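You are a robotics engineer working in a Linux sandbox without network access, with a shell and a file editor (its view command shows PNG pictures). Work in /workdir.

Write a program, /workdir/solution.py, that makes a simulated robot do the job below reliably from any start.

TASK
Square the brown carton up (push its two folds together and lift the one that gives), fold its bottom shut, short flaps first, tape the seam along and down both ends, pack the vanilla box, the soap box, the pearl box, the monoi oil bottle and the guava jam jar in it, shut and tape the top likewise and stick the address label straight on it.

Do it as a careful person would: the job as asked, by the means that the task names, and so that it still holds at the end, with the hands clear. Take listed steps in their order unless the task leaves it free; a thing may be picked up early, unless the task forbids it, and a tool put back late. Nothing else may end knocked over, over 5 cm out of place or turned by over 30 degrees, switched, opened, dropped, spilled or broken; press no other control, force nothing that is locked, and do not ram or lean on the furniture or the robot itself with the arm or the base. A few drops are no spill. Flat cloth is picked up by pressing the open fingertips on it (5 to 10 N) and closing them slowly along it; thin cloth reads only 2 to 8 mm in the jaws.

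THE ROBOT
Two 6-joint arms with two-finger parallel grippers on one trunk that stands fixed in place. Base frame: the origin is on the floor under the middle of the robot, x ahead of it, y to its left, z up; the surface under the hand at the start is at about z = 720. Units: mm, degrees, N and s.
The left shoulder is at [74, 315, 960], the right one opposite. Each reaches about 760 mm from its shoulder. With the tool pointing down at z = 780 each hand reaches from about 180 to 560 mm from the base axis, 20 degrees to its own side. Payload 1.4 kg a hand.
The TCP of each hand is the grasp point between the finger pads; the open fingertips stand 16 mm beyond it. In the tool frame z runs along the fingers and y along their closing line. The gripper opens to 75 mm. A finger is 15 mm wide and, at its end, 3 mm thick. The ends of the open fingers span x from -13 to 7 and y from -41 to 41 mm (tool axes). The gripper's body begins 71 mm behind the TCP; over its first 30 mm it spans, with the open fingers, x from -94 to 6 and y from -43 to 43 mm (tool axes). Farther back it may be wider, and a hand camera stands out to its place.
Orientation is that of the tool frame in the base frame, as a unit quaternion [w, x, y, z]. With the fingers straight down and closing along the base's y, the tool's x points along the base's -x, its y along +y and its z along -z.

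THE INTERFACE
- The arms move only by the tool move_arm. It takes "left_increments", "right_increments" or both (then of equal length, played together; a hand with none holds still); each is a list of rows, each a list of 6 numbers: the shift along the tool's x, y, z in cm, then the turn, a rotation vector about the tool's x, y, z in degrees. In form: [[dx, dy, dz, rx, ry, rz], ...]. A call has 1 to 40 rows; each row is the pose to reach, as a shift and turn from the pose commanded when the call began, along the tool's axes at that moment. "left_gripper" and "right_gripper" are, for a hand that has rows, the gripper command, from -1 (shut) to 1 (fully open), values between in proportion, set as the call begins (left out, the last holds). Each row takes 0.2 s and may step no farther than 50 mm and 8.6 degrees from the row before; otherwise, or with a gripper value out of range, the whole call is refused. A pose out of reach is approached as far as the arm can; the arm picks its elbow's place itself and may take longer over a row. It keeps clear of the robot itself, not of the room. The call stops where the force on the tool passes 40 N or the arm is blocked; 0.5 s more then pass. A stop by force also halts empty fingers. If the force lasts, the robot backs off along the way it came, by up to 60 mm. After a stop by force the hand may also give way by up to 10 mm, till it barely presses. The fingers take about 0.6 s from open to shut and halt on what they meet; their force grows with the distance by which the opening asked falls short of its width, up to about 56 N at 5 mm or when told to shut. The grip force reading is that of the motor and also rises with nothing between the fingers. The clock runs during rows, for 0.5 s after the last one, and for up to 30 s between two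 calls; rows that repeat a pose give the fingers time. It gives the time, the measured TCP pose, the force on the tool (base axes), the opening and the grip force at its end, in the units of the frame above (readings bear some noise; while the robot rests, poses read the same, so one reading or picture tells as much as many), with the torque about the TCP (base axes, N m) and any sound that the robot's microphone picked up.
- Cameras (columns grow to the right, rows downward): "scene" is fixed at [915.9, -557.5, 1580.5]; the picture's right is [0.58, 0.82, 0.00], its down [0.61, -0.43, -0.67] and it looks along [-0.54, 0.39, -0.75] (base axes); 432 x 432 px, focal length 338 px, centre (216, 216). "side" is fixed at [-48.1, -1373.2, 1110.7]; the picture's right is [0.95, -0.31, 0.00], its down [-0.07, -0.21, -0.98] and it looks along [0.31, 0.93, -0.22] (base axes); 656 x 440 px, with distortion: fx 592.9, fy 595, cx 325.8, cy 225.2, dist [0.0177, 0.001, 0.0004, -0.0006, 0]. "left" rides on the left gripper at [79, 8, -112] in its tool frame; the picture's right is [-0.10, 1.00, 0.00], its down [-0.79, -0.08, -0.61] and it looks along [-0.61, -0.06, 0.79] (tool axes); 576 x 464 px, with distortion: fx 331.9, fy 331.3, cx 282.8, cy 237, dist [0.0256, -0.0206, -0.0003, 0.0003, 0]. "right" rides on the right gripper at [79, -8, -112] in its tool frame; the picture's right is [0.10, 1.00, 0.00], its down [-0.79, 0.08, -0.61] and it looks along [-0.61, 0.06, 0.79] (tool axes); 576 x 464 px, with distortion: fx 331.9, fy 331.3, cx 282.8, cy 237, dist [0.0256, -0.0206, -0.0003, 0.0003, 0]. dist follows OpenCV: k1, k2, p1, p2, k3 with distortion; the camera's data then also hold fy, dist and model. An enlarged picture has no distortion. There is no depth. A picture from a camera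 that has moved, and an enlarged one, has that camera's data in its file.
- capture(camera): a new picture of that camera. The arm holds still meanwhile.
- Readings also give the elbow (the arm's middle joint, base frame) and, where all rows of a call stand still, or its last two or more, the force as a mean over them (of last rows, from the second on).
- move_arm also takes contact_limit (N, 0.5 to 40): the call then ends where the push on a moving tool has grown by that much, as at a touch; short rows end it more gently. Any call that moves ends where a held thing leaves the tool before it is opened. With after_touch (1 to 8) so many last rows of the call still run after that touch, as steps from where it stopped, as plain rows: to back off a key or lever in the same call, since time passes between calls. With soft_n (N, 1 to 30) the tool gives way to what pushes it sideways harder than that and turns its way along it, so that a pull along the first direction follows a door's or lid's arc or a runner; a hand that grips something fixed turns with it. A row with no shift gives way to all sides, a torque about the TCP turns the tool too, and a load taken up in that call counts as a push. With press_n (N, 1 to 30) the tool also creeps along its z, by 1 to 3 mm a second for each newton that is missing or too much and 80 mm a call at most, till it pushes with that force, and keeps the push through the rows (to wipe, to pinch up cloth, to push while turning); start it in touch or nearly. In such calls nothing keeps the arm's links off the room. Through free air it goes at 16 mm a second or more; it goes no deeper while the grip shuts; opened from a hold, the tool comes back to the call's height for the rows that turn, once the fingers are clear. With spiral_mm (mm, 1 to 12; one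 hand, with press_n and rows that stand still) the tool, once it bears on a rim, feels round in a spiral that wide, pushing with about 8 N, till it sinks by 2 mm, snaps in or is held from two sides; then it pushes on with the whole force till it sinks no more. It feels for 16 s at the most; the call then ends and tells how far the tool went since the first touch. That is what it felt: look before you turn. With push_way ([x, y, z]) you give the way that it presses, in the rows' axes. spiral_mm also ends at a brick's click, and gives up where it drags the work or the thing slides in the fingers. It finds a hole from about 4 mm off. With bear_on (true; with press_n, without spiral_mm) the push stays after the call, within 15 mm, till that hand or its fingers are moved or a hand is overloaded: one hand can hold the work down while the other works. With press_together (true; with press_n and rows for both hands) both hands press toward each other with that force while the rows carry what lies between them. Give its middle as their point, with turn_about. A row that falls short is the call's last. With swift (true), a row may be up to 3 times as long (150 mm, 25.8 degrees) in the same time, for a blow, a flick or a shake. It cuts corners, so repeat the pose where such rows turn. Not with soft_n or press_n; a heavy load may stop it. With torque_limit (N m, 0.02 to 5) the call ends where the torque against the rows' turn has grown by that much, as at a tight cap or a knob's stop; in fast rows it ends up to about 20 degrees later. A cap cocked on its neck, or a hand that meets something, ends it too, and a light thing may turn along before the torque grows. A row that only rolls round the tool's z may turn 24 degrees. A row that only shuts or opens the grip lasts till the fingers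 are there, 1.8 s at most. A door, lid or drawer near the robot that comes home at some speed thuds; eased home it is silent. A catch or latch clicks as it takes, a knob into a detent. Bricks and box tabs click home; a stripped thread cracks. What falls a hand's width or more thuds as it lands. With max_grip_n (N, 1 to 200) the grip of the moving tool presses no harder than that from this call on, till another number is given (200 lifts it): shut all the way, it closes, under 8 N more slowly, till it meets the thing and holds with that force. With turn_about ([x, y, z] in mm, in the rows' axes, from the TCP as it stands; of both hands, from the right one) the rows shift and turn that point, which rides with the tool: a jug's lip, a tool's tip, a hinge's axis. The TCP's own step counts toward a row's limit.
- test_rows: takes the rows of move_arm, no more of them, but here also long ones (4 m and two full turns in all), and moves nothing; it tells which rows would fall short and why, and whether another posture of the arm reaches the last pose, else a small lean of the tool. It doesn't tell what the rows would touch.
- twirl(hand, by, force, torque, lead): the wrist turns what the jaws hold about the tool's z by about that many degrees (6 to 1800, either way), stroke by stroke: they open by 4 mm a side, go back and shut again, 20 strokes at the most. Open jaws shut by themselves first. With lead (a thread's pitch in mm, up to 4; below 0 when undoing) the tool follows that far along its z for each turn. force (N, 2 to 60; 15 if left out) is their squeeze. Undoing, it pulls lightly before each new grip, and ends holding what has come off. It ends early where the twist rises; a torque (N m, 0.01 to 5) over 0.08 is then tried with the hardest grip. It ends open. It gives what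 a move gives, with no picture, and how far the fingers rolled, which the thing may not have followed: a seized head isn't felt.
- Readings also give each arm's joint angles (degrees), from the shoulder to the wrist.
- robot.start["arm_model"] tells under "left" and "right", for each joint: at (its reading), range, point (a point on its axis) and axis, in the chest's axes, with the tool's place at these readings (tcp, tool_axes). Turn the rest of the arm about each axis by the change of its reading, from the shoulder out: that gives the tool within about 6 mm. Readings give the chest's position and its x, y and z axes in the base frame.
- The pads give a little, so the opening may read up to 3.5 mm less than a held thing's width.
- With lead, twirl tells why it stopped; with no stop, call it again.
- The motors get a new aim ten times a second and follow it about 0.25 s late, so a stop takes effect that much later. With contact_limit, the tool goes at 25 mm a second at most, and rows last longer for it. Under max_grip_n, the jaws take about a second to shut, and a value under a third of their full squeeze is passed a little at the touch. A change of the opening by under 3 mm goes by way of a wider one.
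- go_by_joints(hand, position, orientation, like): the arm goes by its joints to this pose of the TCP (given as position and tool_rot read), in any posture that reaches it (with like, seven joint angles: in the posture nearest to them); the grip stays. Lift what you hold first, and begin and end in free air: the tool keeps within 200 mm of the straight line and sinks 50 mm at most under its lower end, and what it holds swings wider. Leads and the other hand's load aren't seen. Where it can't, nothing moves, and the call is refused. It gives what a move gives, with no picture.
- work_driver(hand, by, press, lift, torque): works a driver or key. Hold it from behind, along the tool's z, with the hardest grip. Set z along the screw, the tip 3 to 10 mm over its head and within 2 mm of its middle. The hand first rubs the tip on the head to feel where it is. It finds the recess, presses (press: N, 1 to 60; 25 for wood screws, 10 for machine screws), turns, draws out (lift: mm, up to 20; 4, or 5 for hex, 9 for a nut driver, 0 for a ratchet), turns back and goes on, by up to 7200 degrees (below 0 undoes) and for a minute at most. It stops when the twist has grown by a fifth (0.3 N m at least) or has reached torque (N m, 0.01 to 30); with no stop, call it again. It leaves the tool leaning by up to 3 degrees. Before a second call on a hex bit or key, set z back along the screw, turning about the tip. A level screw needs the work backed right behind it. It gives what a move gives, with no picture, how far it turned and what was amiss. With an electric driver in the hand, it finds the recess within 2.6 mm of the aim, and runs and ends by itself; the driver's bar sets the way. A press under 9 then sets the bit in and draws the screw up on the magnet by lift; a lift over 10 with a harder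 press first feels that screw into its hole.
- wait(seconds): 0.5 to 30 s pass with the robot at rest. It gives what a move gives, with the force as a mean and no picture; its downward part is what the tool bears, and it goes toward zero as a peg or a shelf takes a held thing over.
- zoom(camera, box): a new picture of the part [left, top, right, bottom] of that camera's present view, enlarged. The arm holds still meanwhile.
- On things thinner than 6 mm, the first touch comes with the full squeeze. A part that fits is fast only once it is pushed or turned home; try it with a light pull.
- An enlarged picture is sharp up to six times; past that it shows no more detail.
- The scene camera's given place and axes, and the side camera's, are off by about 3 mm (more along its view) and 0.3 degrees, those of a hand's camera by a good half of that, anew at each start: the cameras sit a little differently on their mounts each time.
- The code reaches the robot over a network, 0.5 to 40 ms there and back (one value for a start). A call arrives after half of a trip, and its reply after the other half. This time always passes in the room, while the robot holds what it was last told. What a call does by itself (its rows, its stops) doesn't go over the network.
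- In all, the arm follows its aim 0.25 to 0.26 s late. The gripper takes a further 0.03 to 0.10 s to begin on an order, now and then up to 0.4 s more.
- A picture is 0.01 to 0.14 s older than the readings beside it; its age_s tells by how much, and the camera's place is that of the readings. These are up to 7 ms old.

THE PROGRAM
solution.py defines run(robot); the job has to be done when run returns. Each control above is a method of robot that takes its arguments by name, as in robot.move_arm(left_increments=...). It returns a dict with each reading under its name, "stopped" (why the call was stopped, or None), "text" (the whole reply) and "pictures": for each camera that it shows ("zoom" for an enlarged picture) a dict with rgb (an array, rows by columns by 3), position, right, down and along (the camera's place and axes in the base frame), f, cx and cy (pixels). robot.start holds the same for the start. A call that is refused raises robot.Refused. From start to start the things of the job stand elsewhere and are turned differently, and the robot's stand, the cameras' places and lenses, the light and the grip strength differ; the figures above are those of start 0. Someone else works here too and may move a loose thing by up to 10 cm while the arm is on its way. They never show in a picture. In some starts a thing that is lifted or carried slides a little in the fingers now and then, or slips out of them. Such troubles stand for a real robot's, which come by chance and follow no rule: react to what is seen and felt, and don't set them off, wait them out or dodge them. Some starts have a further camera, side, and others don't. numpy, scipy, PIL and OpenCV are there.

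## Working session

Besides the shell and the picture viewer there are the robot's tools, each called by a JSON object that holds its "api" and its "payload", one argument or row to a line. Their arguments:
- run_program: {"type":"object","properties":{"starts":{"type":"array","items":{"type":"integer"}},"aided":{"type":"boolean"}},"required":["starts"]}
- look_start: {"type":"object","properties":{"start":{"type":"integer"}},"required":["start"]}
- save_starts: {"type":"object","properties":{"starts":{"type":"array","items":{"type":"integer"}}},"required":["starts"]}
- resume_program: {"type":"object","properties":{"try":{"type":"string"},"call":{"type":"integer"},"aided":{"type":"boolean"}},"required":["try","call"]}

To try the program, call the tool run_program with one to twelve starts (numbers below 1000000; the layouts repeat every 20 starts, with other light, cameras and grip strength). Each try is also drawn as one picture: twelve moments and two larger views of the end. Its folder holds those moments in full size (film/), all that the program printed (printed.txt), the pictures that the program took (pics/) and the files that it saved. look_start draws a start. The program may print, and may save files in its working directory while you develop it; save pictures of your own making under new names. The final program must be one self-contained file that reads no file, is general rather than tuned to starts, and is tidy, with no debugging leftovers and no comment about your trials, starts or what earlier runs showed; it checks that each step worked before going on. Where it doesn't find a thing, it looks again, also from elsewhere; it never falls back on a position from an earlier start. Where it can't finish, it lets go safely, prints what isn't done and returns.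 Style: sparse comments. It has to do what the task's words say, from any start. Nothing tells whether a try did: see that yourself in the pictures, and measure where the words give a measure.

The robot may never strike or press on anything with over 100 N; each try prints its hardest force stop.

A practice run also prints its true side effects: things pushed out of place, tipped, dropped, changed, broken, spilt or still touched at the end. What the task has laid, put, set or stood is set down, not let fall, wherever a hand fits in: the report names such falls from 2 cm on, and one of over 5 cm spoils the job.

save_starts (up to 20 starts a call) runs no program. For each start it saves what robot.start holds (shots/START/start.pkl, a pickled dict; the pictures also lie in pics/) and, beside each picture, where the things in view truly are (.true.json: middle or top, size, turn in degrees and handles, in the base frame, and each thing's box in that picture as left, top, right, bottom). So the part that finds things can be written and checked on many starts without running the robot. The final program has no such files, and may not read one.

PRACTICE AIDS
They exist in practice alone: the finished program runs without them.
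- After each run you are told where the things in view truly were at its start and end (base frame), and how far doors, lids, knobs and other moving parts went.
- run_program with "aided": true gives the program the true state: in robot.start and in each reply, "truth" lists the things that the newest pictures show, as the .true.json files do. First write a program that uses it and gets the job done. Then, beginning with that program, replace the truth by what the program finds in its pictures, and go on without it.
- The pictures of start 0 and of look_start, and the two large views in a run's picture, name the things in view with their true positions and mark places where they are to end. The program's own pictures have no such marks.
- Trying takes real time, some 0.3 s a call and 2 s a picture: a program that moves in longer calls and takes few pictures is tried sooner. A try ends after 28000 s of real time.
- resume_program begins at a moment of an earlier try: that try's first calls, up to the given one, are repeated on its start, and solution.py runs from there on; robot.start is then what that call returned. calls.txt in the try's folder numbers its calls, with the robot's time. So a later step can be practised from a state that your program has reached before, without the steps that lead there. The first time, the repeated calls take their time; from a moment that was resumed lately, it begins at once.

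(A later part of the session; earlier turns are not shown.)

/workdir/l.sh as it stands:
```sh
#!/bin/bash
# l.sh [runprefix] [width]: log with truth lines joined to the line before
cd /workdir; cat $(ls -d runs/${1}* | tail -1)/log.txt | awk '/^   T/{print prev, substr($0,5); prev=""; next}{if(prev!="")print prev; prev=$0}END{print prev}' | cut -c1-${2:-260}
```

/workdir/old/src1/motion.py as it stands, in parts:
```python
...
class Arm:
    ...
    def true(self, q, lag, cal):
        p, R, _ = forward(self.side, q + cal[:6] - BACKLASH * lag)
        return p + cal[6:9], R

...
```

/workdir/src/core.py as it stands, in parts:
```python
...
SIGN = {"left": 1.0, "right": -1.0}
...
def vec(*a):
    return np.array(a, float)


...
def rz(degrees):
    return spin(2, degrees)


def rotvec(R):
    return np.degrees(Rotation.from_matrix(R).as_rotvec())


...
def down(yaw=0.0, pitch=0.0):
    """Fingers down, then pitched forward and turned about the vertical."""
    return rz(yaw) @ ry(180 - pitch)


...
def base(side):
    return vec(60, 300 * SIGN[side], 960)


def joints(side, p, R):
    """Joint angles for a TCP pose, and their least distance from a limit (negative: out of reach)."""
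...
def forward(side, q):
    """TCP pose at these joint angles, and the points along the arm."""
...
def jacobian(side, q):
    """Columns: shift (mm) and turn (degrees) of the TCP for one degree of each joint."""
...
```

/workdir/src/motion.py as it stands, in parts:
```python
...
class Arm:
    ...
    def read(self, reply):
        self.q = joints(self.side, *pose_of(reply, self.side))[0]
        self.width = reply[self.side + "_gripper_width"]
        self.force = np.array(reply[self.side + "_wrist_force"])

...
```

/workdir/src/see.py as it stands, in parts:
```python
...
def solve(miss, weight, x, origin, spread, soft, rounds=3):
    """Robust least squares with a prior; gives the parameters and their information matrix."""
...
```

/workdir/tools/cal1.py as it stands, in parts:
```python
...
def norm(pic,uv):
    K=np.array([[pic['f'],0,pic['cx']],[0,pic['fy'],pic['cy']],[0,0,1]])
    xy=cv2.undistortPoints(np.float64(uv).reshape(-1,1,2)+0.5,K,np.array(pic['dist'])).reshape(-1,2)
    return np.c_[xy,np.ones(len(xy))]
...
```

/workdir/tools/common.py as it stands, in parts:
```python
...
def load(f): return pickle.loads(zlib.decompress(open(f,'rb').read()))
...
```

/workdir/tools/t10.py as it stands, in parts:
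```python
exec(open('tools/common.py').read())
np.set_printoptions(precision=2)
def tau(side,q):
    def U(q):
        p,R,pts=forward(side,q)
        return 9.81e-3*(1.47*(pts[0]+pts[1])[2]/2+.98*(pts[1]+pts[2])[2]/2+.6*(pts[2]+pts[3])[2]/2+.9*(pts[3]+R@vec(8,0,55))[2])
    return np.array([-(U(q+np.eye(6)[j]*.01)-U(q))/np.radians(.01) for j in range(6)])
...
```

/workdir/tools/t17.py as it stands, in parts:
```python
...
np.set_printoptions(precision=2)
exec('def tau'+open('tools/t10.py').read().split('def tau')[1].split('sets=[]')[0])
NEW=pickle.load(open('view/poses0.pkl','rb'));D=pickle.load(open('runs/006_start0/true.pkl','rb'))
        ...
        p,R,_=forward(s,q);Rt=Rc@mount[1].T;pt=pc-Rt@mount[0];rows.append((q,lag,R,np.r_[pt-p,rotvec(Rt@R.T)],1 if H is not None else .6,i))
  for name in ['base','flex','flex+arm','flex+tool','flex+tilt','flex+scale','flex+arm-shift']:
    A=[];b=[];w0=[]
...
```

```bash
cd /workdir && cat > tools/t18.py <<'EOF'
exec(open('tools/common.py').read())
np.set_printoptions(precision=2)
exec('def tau'+open('tools/t10.py').read().split('def tau')[1].split('sets=[]')[0])
for run in (0,1,5):
 D=pickle.load(open(f'runs/006_start{run}/true.pkl','rb'))
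 for side in SIGN:
  rows=[]
  for a in D:
    if a[0]==side and a[8][:3].max()<1.2:
        _,qm,q,qprev,p,R,pt,Rt,sd=a;rows.append((qm,np.sign(q-qprev),R,np.r_[pt-p,rotvec(Rt@R.T)],1,'old'))
  for name in ['flex','tilt','flex+tilt']:
    A=[];b=[];w0=[]
    for q,lag,R,e,wt,tag in rows:
        J=jacobian(side,q);cp=R@vec(79,8*SIGN[side],-112);p=forward(side,q)[0];R1=rz(-SIGN[side]*q[0])
        cols=[J,np.r_[np.eye(3),0*R],np.r_[R,0*R],np.r_[np.cross(R.T,-cp).T*np.pi/180,R]];pr=[3]*6+[20]*3+[2]*3+[.2]*3
        if 'tilt' in name: cols.append(np.r_[np.cross(np.eye(3),p-base(side)).T*np.pi/180,np.eye(3)][:,:2]);pr+=[2]*2
        A.append(np.hstack(cols));b.append(e+J@(lag*.07-('flex' in name)*tau(side,q)*[0,.04,.1,.32,0,0]));w0+=list(wt*vec(1,1,1,5,5,5))
    A=np.vstack(A);b=np.concatenate(b);w=w0=np.array(w0)
    for it in range(6):
        H=A.T@(A*w[:,None]**2)+np.diag(.25/np.array(pr)**2);x=np.linalg.solve(H,A.T@(b*w**2));r=(b-A@x).reshape(-1,6)
        w=w0/np.repeat(np.sqrt(1+(r[:,:3]**2).sum(1)/9),6)
    q=joints(side,vec(350,270*SIGN[side],800),down())[0];p=forward(side,q)[0]
    e=jacobian(side,q)[:3]@(x[:6]+('flex' in name)*tau(side,q)*[0,.04,.1,.32,0,0])+x[6:9]+(np.cross(np.radians(np.r_[x[15:],0]),p-base(side)) if len(x)>15 else 0)
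    print(run,side,name,'%.2f'%np.mean(np.minimum(np.linalg.norm(r[:,:3],axis=1),3)),x.round(1),'ref',e.round(1),(.6*np.sqrt(np.diag(np.linalg.inv(H)))[15:]).round(2))
EOF
python3 tools/t18.py
```

```text
0 left flex 1.59 [-0.8  0.1  0.3  1.7 -0.   1.3  8.1 -2.7  1.9  0.5 -2.   1.2 -0.1  0.   0. ] ref [-4.4  1.2 -0.4] []
0 left tilt 1.02 [-0.4  0.7  0.4  2.2 -0.7  1.9 12.  -0.3 -2.1  0.7 -1.4 -1.  -0.1  0.1  0.   0.4 -1. ] ref [0.8 0.7 0.2] [0.06 0.06]
0 left flex+tilt 1.00 [-0.4  0.3  0.1  2.1 -0.6  2.  12.4 -0.7 -1.8  0.7 -1.2 -0.8 -0.   0.1  0.   0.3 -1. ] ref [ 1.8 -0.   0.4] [0.06 0.06]
0 right flex 0.95 [ 0.3 -0.4 -0.5  1.1  0.9  1.8  4.1 -0.8 -2.  -1.8  1.2  1.   0.2  0.  -0. ] ref [ 0.7 -0.8 -0.5] []
0 right tilt 0.92 [ 0.3  0.3 -0.2  1.4  0.9  1.8  4.1 -0.6 -3.2 -1.6  1.1  0.9  0.2 -0.  -0.   0.2 -0.4] ref [ 0.1 -0.4 -1. ] [0.05 0.06]
0 right flex+tilt 0.89 [ 0.3  0.1 -0.5  1.2  0.9  1.8  4.4 -0.7 -2.3 -1.8  1.   1.1  0.2 -0.  -0.   0.2 -0.5] ref [ 0.7 -0.1 -0.6] [0.05 0.06]
1 left flex 1.38 [-0.1 -0.4 -0.1 -0.7  0.6 -1.  -1.3 -2.1 -0.2 -0.3  0.5 -1.5 -0.   0.  -0. ] ref [ 0.7  1.  -1.1] []
1 left tilt 1.13 [ 0.1  0.4  0.2 -0.7  0.2 -0.5 -0.5  0.8 -0.7 -0.2  0.6 -1.5 -0.   0.  -0.   0.2 -0.7] ref [ 2.1  1.9 -0.4] [0.08 0.09]
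1 left flex+tilt 1.13 [ 0.1 -0.  -0.1 -0.8  0.3 -0.5  0.3 -0.  -0.9 -0.3  0.9 -1.5  0.   0.  -0.   0.1 -0.7] ref [ 3.1  0.8 -0.2] [0.08 0.09]
1 right flex 1.35 [ -0.5  -0.5  -0.   -3.2  -1.3  -1.  -12.   -0.    2.3  -0.7   1.1   2.8   0.1   0.1  -0. ] ref [-0.5  1.4 -0. ] []
1 right tilt 1.24 [ -0.4  -0.3   0.2  -3.   -1.6  -0.8 -11.3  -1.4   0.7  -0.7   0.8   2.1   0.1   0.   -0.   -0.3  -0.2] ref [ 0.3  0.8 -0.3] [0.05 0.06]
1 right flex+tilt 1.18 [ -0.3  -0.6   0.   -3.2  -1.6  -0.8 -11.   -1.3   1.7  -0.8   0.8   2.2   0.1   0.1  -0.   -0.3  -0.2] ref [0.5 1.  0.2] [0.05 0.06]
5 left flex 1.48 [-0.6 -0.2 -0.4  2.7  0.5  1.5  9.6 -5.1 -1.9 -0.5 -0.7  0.4 -0.1 -0.1  0. ] ref [-1.4 -0.8 -0.3] []
5 left tilt 1.28 [-0.3  0.3  0.   2.9  0.2  1.8 11.2 -3.6 -2.7 -0.1 -0.1 -0.1 -0.1 -0.2 -0.   0.3 -0.5] ref [-0.3 -0.6  0.5] [0.06 0.06]
5 left flex+tilt 1.15 [-0.3 -0.1 -0.3  2.7  0.3  1.8 11.7 -4.  -2.5 -0.2 -0.2 -0.2 -0.1 -0.2 -0.   0.2 -0.4] ref [ 0.5 -1.2  0.4] [0.06 0.06]
5 right flex 1.03 [-0.1 -0.7  0.   0.1 -0.7 -1.5  4.5 -1.6 -2.   0.5  0.4  0.9  0.1 -0.2 -0. ] ref [ 2.5 -1.2 -1. ] []
5 right tilt 1.08 [ 0.  -0.2  0.5  0.  -0.8 -1.4  4.1 -3.  -1.1  0.6  0.5  1.3  0.1 -0.2 -0.  -0.1 -0.2] ref [ 1.5 -2.1 -0.5] [0.07 0.08]
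5 right flex+tilt 1.03 [ 0.  -0.6  0.   0.1 -0.8 -1.3  5.  -2.5 -2.   0.6  0.2  1.   0.1 -0.2 -0.  -0.1 -0.2] ref [ 3.2 -1.4 -0.5] [0.07 0.08]
```

```bash
cd /workdir && ./l.sh 014 150 | head -22; ./l.sh 021 150 | head -6; ./l.sh 026 170 | head -14; for r in 037 038 040 041; do echo "#### $r"; awk '/^def (side2|two|lab|run)/{f=1} f' runs/${r}_*/solution.py | cut -c1-260 | grep -v "^ *snap"; done
```

```text
th12 l e[-1 -5  1] F[-0 14  1] | r e[ 1  6 -4] F[ -1 -13  -1]   t12 lw=11 C406,37,722 y-90 t0
th25 l e[-1 -5  1] F[-0 10  1] | r e[ 0  2 -6] F[ -1 -10   1]   t14 lw=23 C406,37,722 y-90 t0
th45 l e[-1 -3  0] F[1 7 2] | r e[ 1 -6 -5] F[-0 -7  3]   t16 lw=41 C407,37,722 y-90 t0
th65 l e[-1 -1 -1] F[1 6 2] | r e[  1 -12  -1] F[ 1 -8  8]   t17 lw=59 C407,37,722 y-90 t0
th88 l e[-1  1 -2] F[1 2 1] | r e[ 1  2 10] F[ 0 -2  7]   t19 lw=87 C407,39,722 y-90 t0
th88 l e[-6  2 -8] F[ 2  2 -3] | r e[ 2  3 11] F[ 0 -1  2]   t20 lw=88 C404,39,726 y-88 t2
th88 l e[-3 17 -9] F[-2  5 -0] | r e[ 4 -4  7] F[-1 -2  5]   t23 lw=79 C406,-64,724 y-89 t1
th88 l e[-2 16 -9] F[-1  6 -1] | r e[ 4 -4  6] F[ 1 -3 10]   t24 lw=79 C407,-64,724 y-89 t1
  left gone t27 lw=78 C407,-64,722 y-89 t0
MARK sq call 17
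th100 l e[ 1  0 -1] F[-1  0 -1] | r e[2 6 9] F[2 0 8]   t28 lw=99 C407,-64,722 y-89 t0
th115 l e[ 1  0 -0] F[ 0 -0 -1] | r e[1 9 9] F[-2  1  6]   t30 lw=115 C407,-64,722 y-89 t0
th130 l e[ 1  0 -0] F[-0 -1 -1] | r e[ 4 12  9] F[-1  0  3]   t32 lw=130 C407,-64,722 y-89 t0
th145 l e[ 1  0 -1] F[-0  0 -1] | r e[ 4 -3 29] F[-4 -6 15]   t33 lw=135 C407,-68,722 y-89 t0
th160 l e[ 1  0 -1] F[1 0 0] | r e[  3 -10  62] F[ -2 -11  30]   t34 lw=135 C407,-67,722 y-89 t0
   truth top rw=135.1 bw=45.0 rbf=-0.0 rtf=-0.0 bbf=0.0 btf=0.0 fbf=0.0 ftf=0.1 [([407.0, -67.0, 722.0], -89.0, 0)]   t38  C407,-67,722 y-89 t0
th145 l e[ 1  1 -0] F[ 1 -1 -0] | r e[ 4 -1 29] F[-3 -2  9]   t40  C407,-66,722 y-89 t0
th130 l e[ 1  1 -0] F[ 1  0 -1] | r e[2 6 0] F[2 2 1]   t41  C406,-81,722 y-90 t0
th115 l e[1 1 0] F[ 1 -1 -0] | r e[ 2  2 -1] F[2 1 2]   t43  C406,-93,722 y-90 t0
th100 l e[1 1 0] F[-0  0 -0] | r e[1 6 3] F[1 1 3]   t44  C406,-93,722 y-90 t0
th85 l e[1 1 0] F[ 0  0 -0] | r e[ 3  6 10] F[-2  1  5]   t46  C406,-93,722 y-90 t0
th70 l e[1 1 0] F[ 1  0 -0] | r e[ 2  9 18] F[-2  0  6]   t47  C406,-93,722 y-90 t0
th100 l e[ 0  0 -1] F[ 1 -0  0] | r e[ 2  3 10] F[0 0 8]   t28 w=98  C405,-64,722 y-89 t0
th118 l e[ 0  0 -1] F[ 0  0 -2] | r e[3 9 8] F[-1  1  6]   t30 w=118  C405,-64,722 y-89 t0
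th135 l e[ 0  0 -1] F[ 1 -0  0] | r e[3 4 8] F[-3  0  6]   t32 w=135  C407,-75,722 y-90 t0
   t62 w=135  C407,-75,722 y-90 t0
   t65 w=94  C407,-75,722 y-90 t0
MARK set call 22
 th0 l e[-2 -0 -3] F[2 0 0] | r e[ 2  0 -1] F[1 0 0]   t90 w=90  C319,2,861 y-90 t90
 th0 l e[2 0 2] F[-1  0 -1] | r e[3 0 5] F[-0  1  0]   t92 w=90  C319,2,861 y-90 t90
 th15 l e[-0 -5  4] F[-1  4 -1] | r e[2 4 5] F[-2 -5 -1]   t94 w=89 lbf=13 rbf=13 C319,1,861 y-90 t90
 th40 l e[-0 -3  6] F[1 4 4] | r e[3 4 7] F[ 2 -2  5]   t95 w=89 lbf=36 rbf=36 C319,1,861 y-90 t90
 th65 l e[-1 10 -5] F[-1  4  2] | r e[  2 -10  -5] F[-3 -5  2]   t96 w=89 lbf=62 rbf=63 C319,2,861 y-90 t90
 th90 l e[-2 10 -6] F[0 2 4] | r e[  2 -10  -3] F[ 1 -2  4]   t97 w=89 lbf=94 rbf=93 C318,2,861 y-90 t90
 th155 l e[2 1 5] F[-1 -1  1] | r e[ 1 -9 -3] F[-0  0  4]   t99 w=90 lbf=148 C318,3,861 y-90 t90
   t106 w=90 rbf=94 C318,3,861 y-90 t90
back th102 l e[ -7   9 -15] F[-0 -0 -1] | r e[ 0 -8 -4] F[ 2 -0  4]   t107 w=90 lbf=114 C318,3,861 y-90 t90
 th155 l e[ -7   9 -14] F[ 1 -1 -1] | r e[ 4 -1  4] F[-2  0  0]   t109 w=87 lbf=119 rbf=144 C318,-3,861 y-91 t90
   t116 w=87  C318,-4,861 y-91 t90
back th102 l e[ -6   9 -13] F[ 1 -1  0] | r e[ -4  -9 -14] F[-0  1  0]   t117 w=88 lbf=118 rbf=113 C318,-4,861 y-91 t90
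back th20 l e[ 0  1 -2] F[ 1 -0  0] | r e[ 2  0 -0] F[2 1 1]   t120 w=88 lbf=93 rbf=93 C318,-4,861 y-91 t90
   t129 w=88 ftf=1 lbf=89 rbf=86 C318,-4,861 y-91 t90
#### 037
def side2(s,p,yaw,dl,pitch,roll,gap=0):
    R=rot(Z,yaw)@rot(Y,pitch-90)@rot(X,-SIGN[s]*(90-dl))@down()@rot(Z,roll*-SIGN[s])
    return tip(p+rot(Z,yaw)@Y*SIGN[s]*(88+gap),R)
def two(g,p,yaw,pitch,roll,F=0,gap=0,dl=35,sp=80):
    for s in SIGN: g.arm[s].push=(rot(Z,yaw)@vec(0,-SIGN[s]*F,0),T)
    g.move(**{s:side2(s,p,yaw,dl,pitch,roll,gap) for s in SIGN},speed=sp,grip={'left':0,'right':0});brief(g,'%s %d %d %s'%(p,pitch,roll,chk(g)));tr(g)
def run(robot):
    g,_=resume(robot,'035_start0','cut')
    g.left.push=g.right.push=None
    p,R=g.left.aim;g.move(left=[(p+vec(-20,40,60),R),(vec(330,300,1000),down(-20,20))])
    Rg=rot(Z,10);c=vec(424,-371,749);p,R=c+Rg@GRASP,Rg@down(0,BETA)
    q,Q=g.right.aim
    g.move(right=(q+vec(0,-60,20),Q))
    g.swing('right',(p+vec(0,0,120),R));g.move(right=(p+vec(0,0,25),R));g.settle('right');gt(g,'above')
    g.right.load=None
    g.move(right=(p,R),speed=40);gt(g,'down');g.grip('right',50);g.move(right=(p+vec(0,0,110),R));gt(g,'left')
    K,yaw=centre();log(K,yaw);P=K-15*Z
    for s in SIGN:
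        p,R=side2(s,P,yaw,35,35,-55,40);g.swing(s,(p+80*Z,R),grip={s:0})
    two(g,P,yaw,35,-55,gap=15);g.settle('left','right');mark(g,'pre')
    two(g,P,yaw,35,-55,sp=40);two(g,P,yaw,35,-55,F=7)
    Q=vec(410,0,915)
    two(g,P+40*Z,yaw,35,-55,F=7)
    for u in np.linspace(0,1,7): two(g,Q,0,35+55*u,-55+150*u,F=7)
    two(g,vec(410,0,815),0,90,95,F=7);two(g,vec(410,0,790),0,90,95,F=7,sp=30)
    two(g,vec(410,0,790),0,90,95,gap=25,sp=40)
    two(g,vec(410,0,900),0,90,60,gap=90)
    mark(g,'over')
#### 038
def lab(g,tag):
    t=[t for t in g.reply.get('truth',[]) if 'label' in t['name']]
    p,R=g.left.pose
    log(tag,'t%.0f'%g.reply['clock'],p,'F',g.left.force,'w',g.left.width,[(x['centre'],x['yaw'],x['tilt'],x['foot_top_z']) for x in t])
def run(robot):
    g,_=resume(robot,'037_start0','pre')
    g.left.push=g.right.push=None
    g.move(**{s:(a.aim[0]+vec(-20,40*SIGN[s],130),a.aim[1]) for s,a in g.arm.items()})
    g.swing('right',(vec(330,-300,1000),down(0,20)))
    L=vec(565,295,795);R=down(0,60)@rot(Z,90);E=L-57*X
    g.swing('left',(E+vec(-50,0,110),R),grip={'left':22})
    g.move(left=tip(E+vec(-15,0,2),R,(-3,0,16)));g.settle('left')
    g.move(left=tip(E+vec(12,0,-1),R,(-3,0,16)),speed=40);g.settle('left');lab(g,'in')
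    mark(g,'in')
    g.grip('left',0,30);lab(g,'grip');snap(g,'b',L,90);snap(g,'b',L,60,'side')
    p,R=g.left.aim
    g.move(left=(p+vec(-3,0,15),R),speed=30);lab(g,'up')
    g.move(left=(p+vec(-10,0,40),R),speed=30);lab(g,'up');snap(g,'c',L,90);snap(g,'c',L,70,'side')
    g.move(left=(p+vec(-30,0,120),R),speed=40);lab(g,'up');snap(g,'d',L+vec(-30,0,100),90);snap(g,'d',L+vec(-30,0,100),70,'side');handsnap(g,'h','left')
    mark(g,'held')
#### 040
def lab(g,tag):
    t=[t for t in g.reply.get('truth',[]) if 'address' in t['name']]
    K,yaw=centre();Rk=rot(Z,yaw)
    log(tag,'t%.0f'%g.reply['clock'],chk(g),Rk.T@(g.left.pose[0]-K)-57.5*Z,'F',g.left.force,g.right.force,'w',g.left.width,[(Rk.T@(vec(*x['centre'])-K)-57.5*Z,x['yaw']+90-yaw,x['tilt'],x['foot_top_z']) for x in t])
def run(robot):
    g,_=resume(robot,'038_start0','held')
    K,yaw=centre();Rk=rot(Z,yaw);top=K+57.5*Z
    def H(a,h,pitch=62): return top+Rk@vec(a,40,h),down(yaw,pitch)@rot(Z,90)
    def P(a,b,h): return tip(top+Rk@vec(a,b,h),down(yaw+70,25)@rot(Z,-70*0),(3,0,16))
    p,R=g.left.aim;g.move(left=(p+vec(-20,0,110),R))
    g.swing('left',H(-25,110));g.move(left=H(-25,80));g.settle('left');lab(g,'over')
    for a,h,pt in [(-25,66,62),(-32,55,62),(-42,42,62),(-50,26,60),(-54,13,56)]:
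        g.move(left=H(a,h,pt),speed=30,hold=1);lab(g,'%d %d'%(a,h))
    g.grip('left',10);lab(g,'open');snap(g,'c',top,130)
    for a,h in [(-62,15),(-72,16),(-82,18),(-100,22)]:
        g.move(left=H(a,h,56),speed=20,hold=1);lab(g,'%d %d'%(a,h))
    g.move(left=H(-130,70,56));lab(g,'up');snap(g,'e',top,130)
    def P(a,b,h): return tip(top+Rk@vec(a,b,h),down(yaw-60,25),(3,0,16))
    g.move(left=P(30,40,60),grip={'left':0})
    for a in(30,0,-30,-48):
        g.move(left=P(a,40,12));g.left.push=(-6*Z,T);g.move(left=P(a,40,0),speed=30,hold=2);g.left.push=None;g.move(left=P(a,40,15));lab(g,'pressed')
    g.move(left=P(-45,140,100));lab(g,'off')
#### 041
def lab(g,tag):
    t=[t for t in g.reply.get('truth',[]) if 'address' in t['name']]
    K,yaw=centre();Rk=rot(Z,yaw)
    log(tag,'t%.0f'%g.reply['clock'],chk(g),Rk.T@(g.left.pose[0]-K)-57.5*Z,'F',g.left.force,g.right.force,'w',g.left.width,[(Rk.T@(vec(*x['centre'])-K)-57.5*Z,x['yaw']+90-yaw,x['tilt'],x['foot_top_z']) for x in t])
def run(robot):
    g,_=resume(robot,'040_start0','laid')
    K,yaw=centre();Rk=rot(Z,yaw);top=K+57.5*Z
    def H(a,h,pitch=56,b=40): return top+Rk@vec(a,b,h),down(yaw,pitch)@rot(Z,90)
    lb=np.vstack([arm_balls('left',*H(a,16),10) for a in(-54,-85)])
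    best=(-1e9,)
    for d in range(-40,130,15):
      for lean in(0,10,20,30,40):
        for r in range(-90,150,20):
            R=rot(Z,d)@rot(Y,-lean)@rot(Z,-d)@down(r);P=tip(top+Rk@vec(10,40,0),R)
            m=g.right.margin(*P)
            if m>8:
                gp=gap(lb,arm_balls('right',*P));sc=min(gp,70)+min(m,20)-lean*.3
                if sc>best[0]: best=(sc,d,lean,r,m,gp,R)
    log(best[:-1]);R=best[-1]
    def P(a,b,h): return tip(top+Rk@vec(a,b,h),R)
    g.swing('right',P(10,-60,70),grip={'right':0});g.move(right=[P(10,40,40),P(10,40,12)]);g.settle('right')
    g.right.push=(-8*Z,T);g.move(right=P(10,40,0),speed=30,hold=3);lab(g,'press');mark(g,'press')
    g.grip('left',10);lab(g,'open');snap(g,'c',top,130)
    for a,h in [(-62,15),(-70,16),(-80,18),(-90,20),(-105,22)]:
        g.move(left=H(a,h,56),speed=20,hold=1);lab(g,'%d %d'%(a,h))
    g.move(left=H(-110,70,56,100));lab(g,'up');snap(g,'e',top,130)
```

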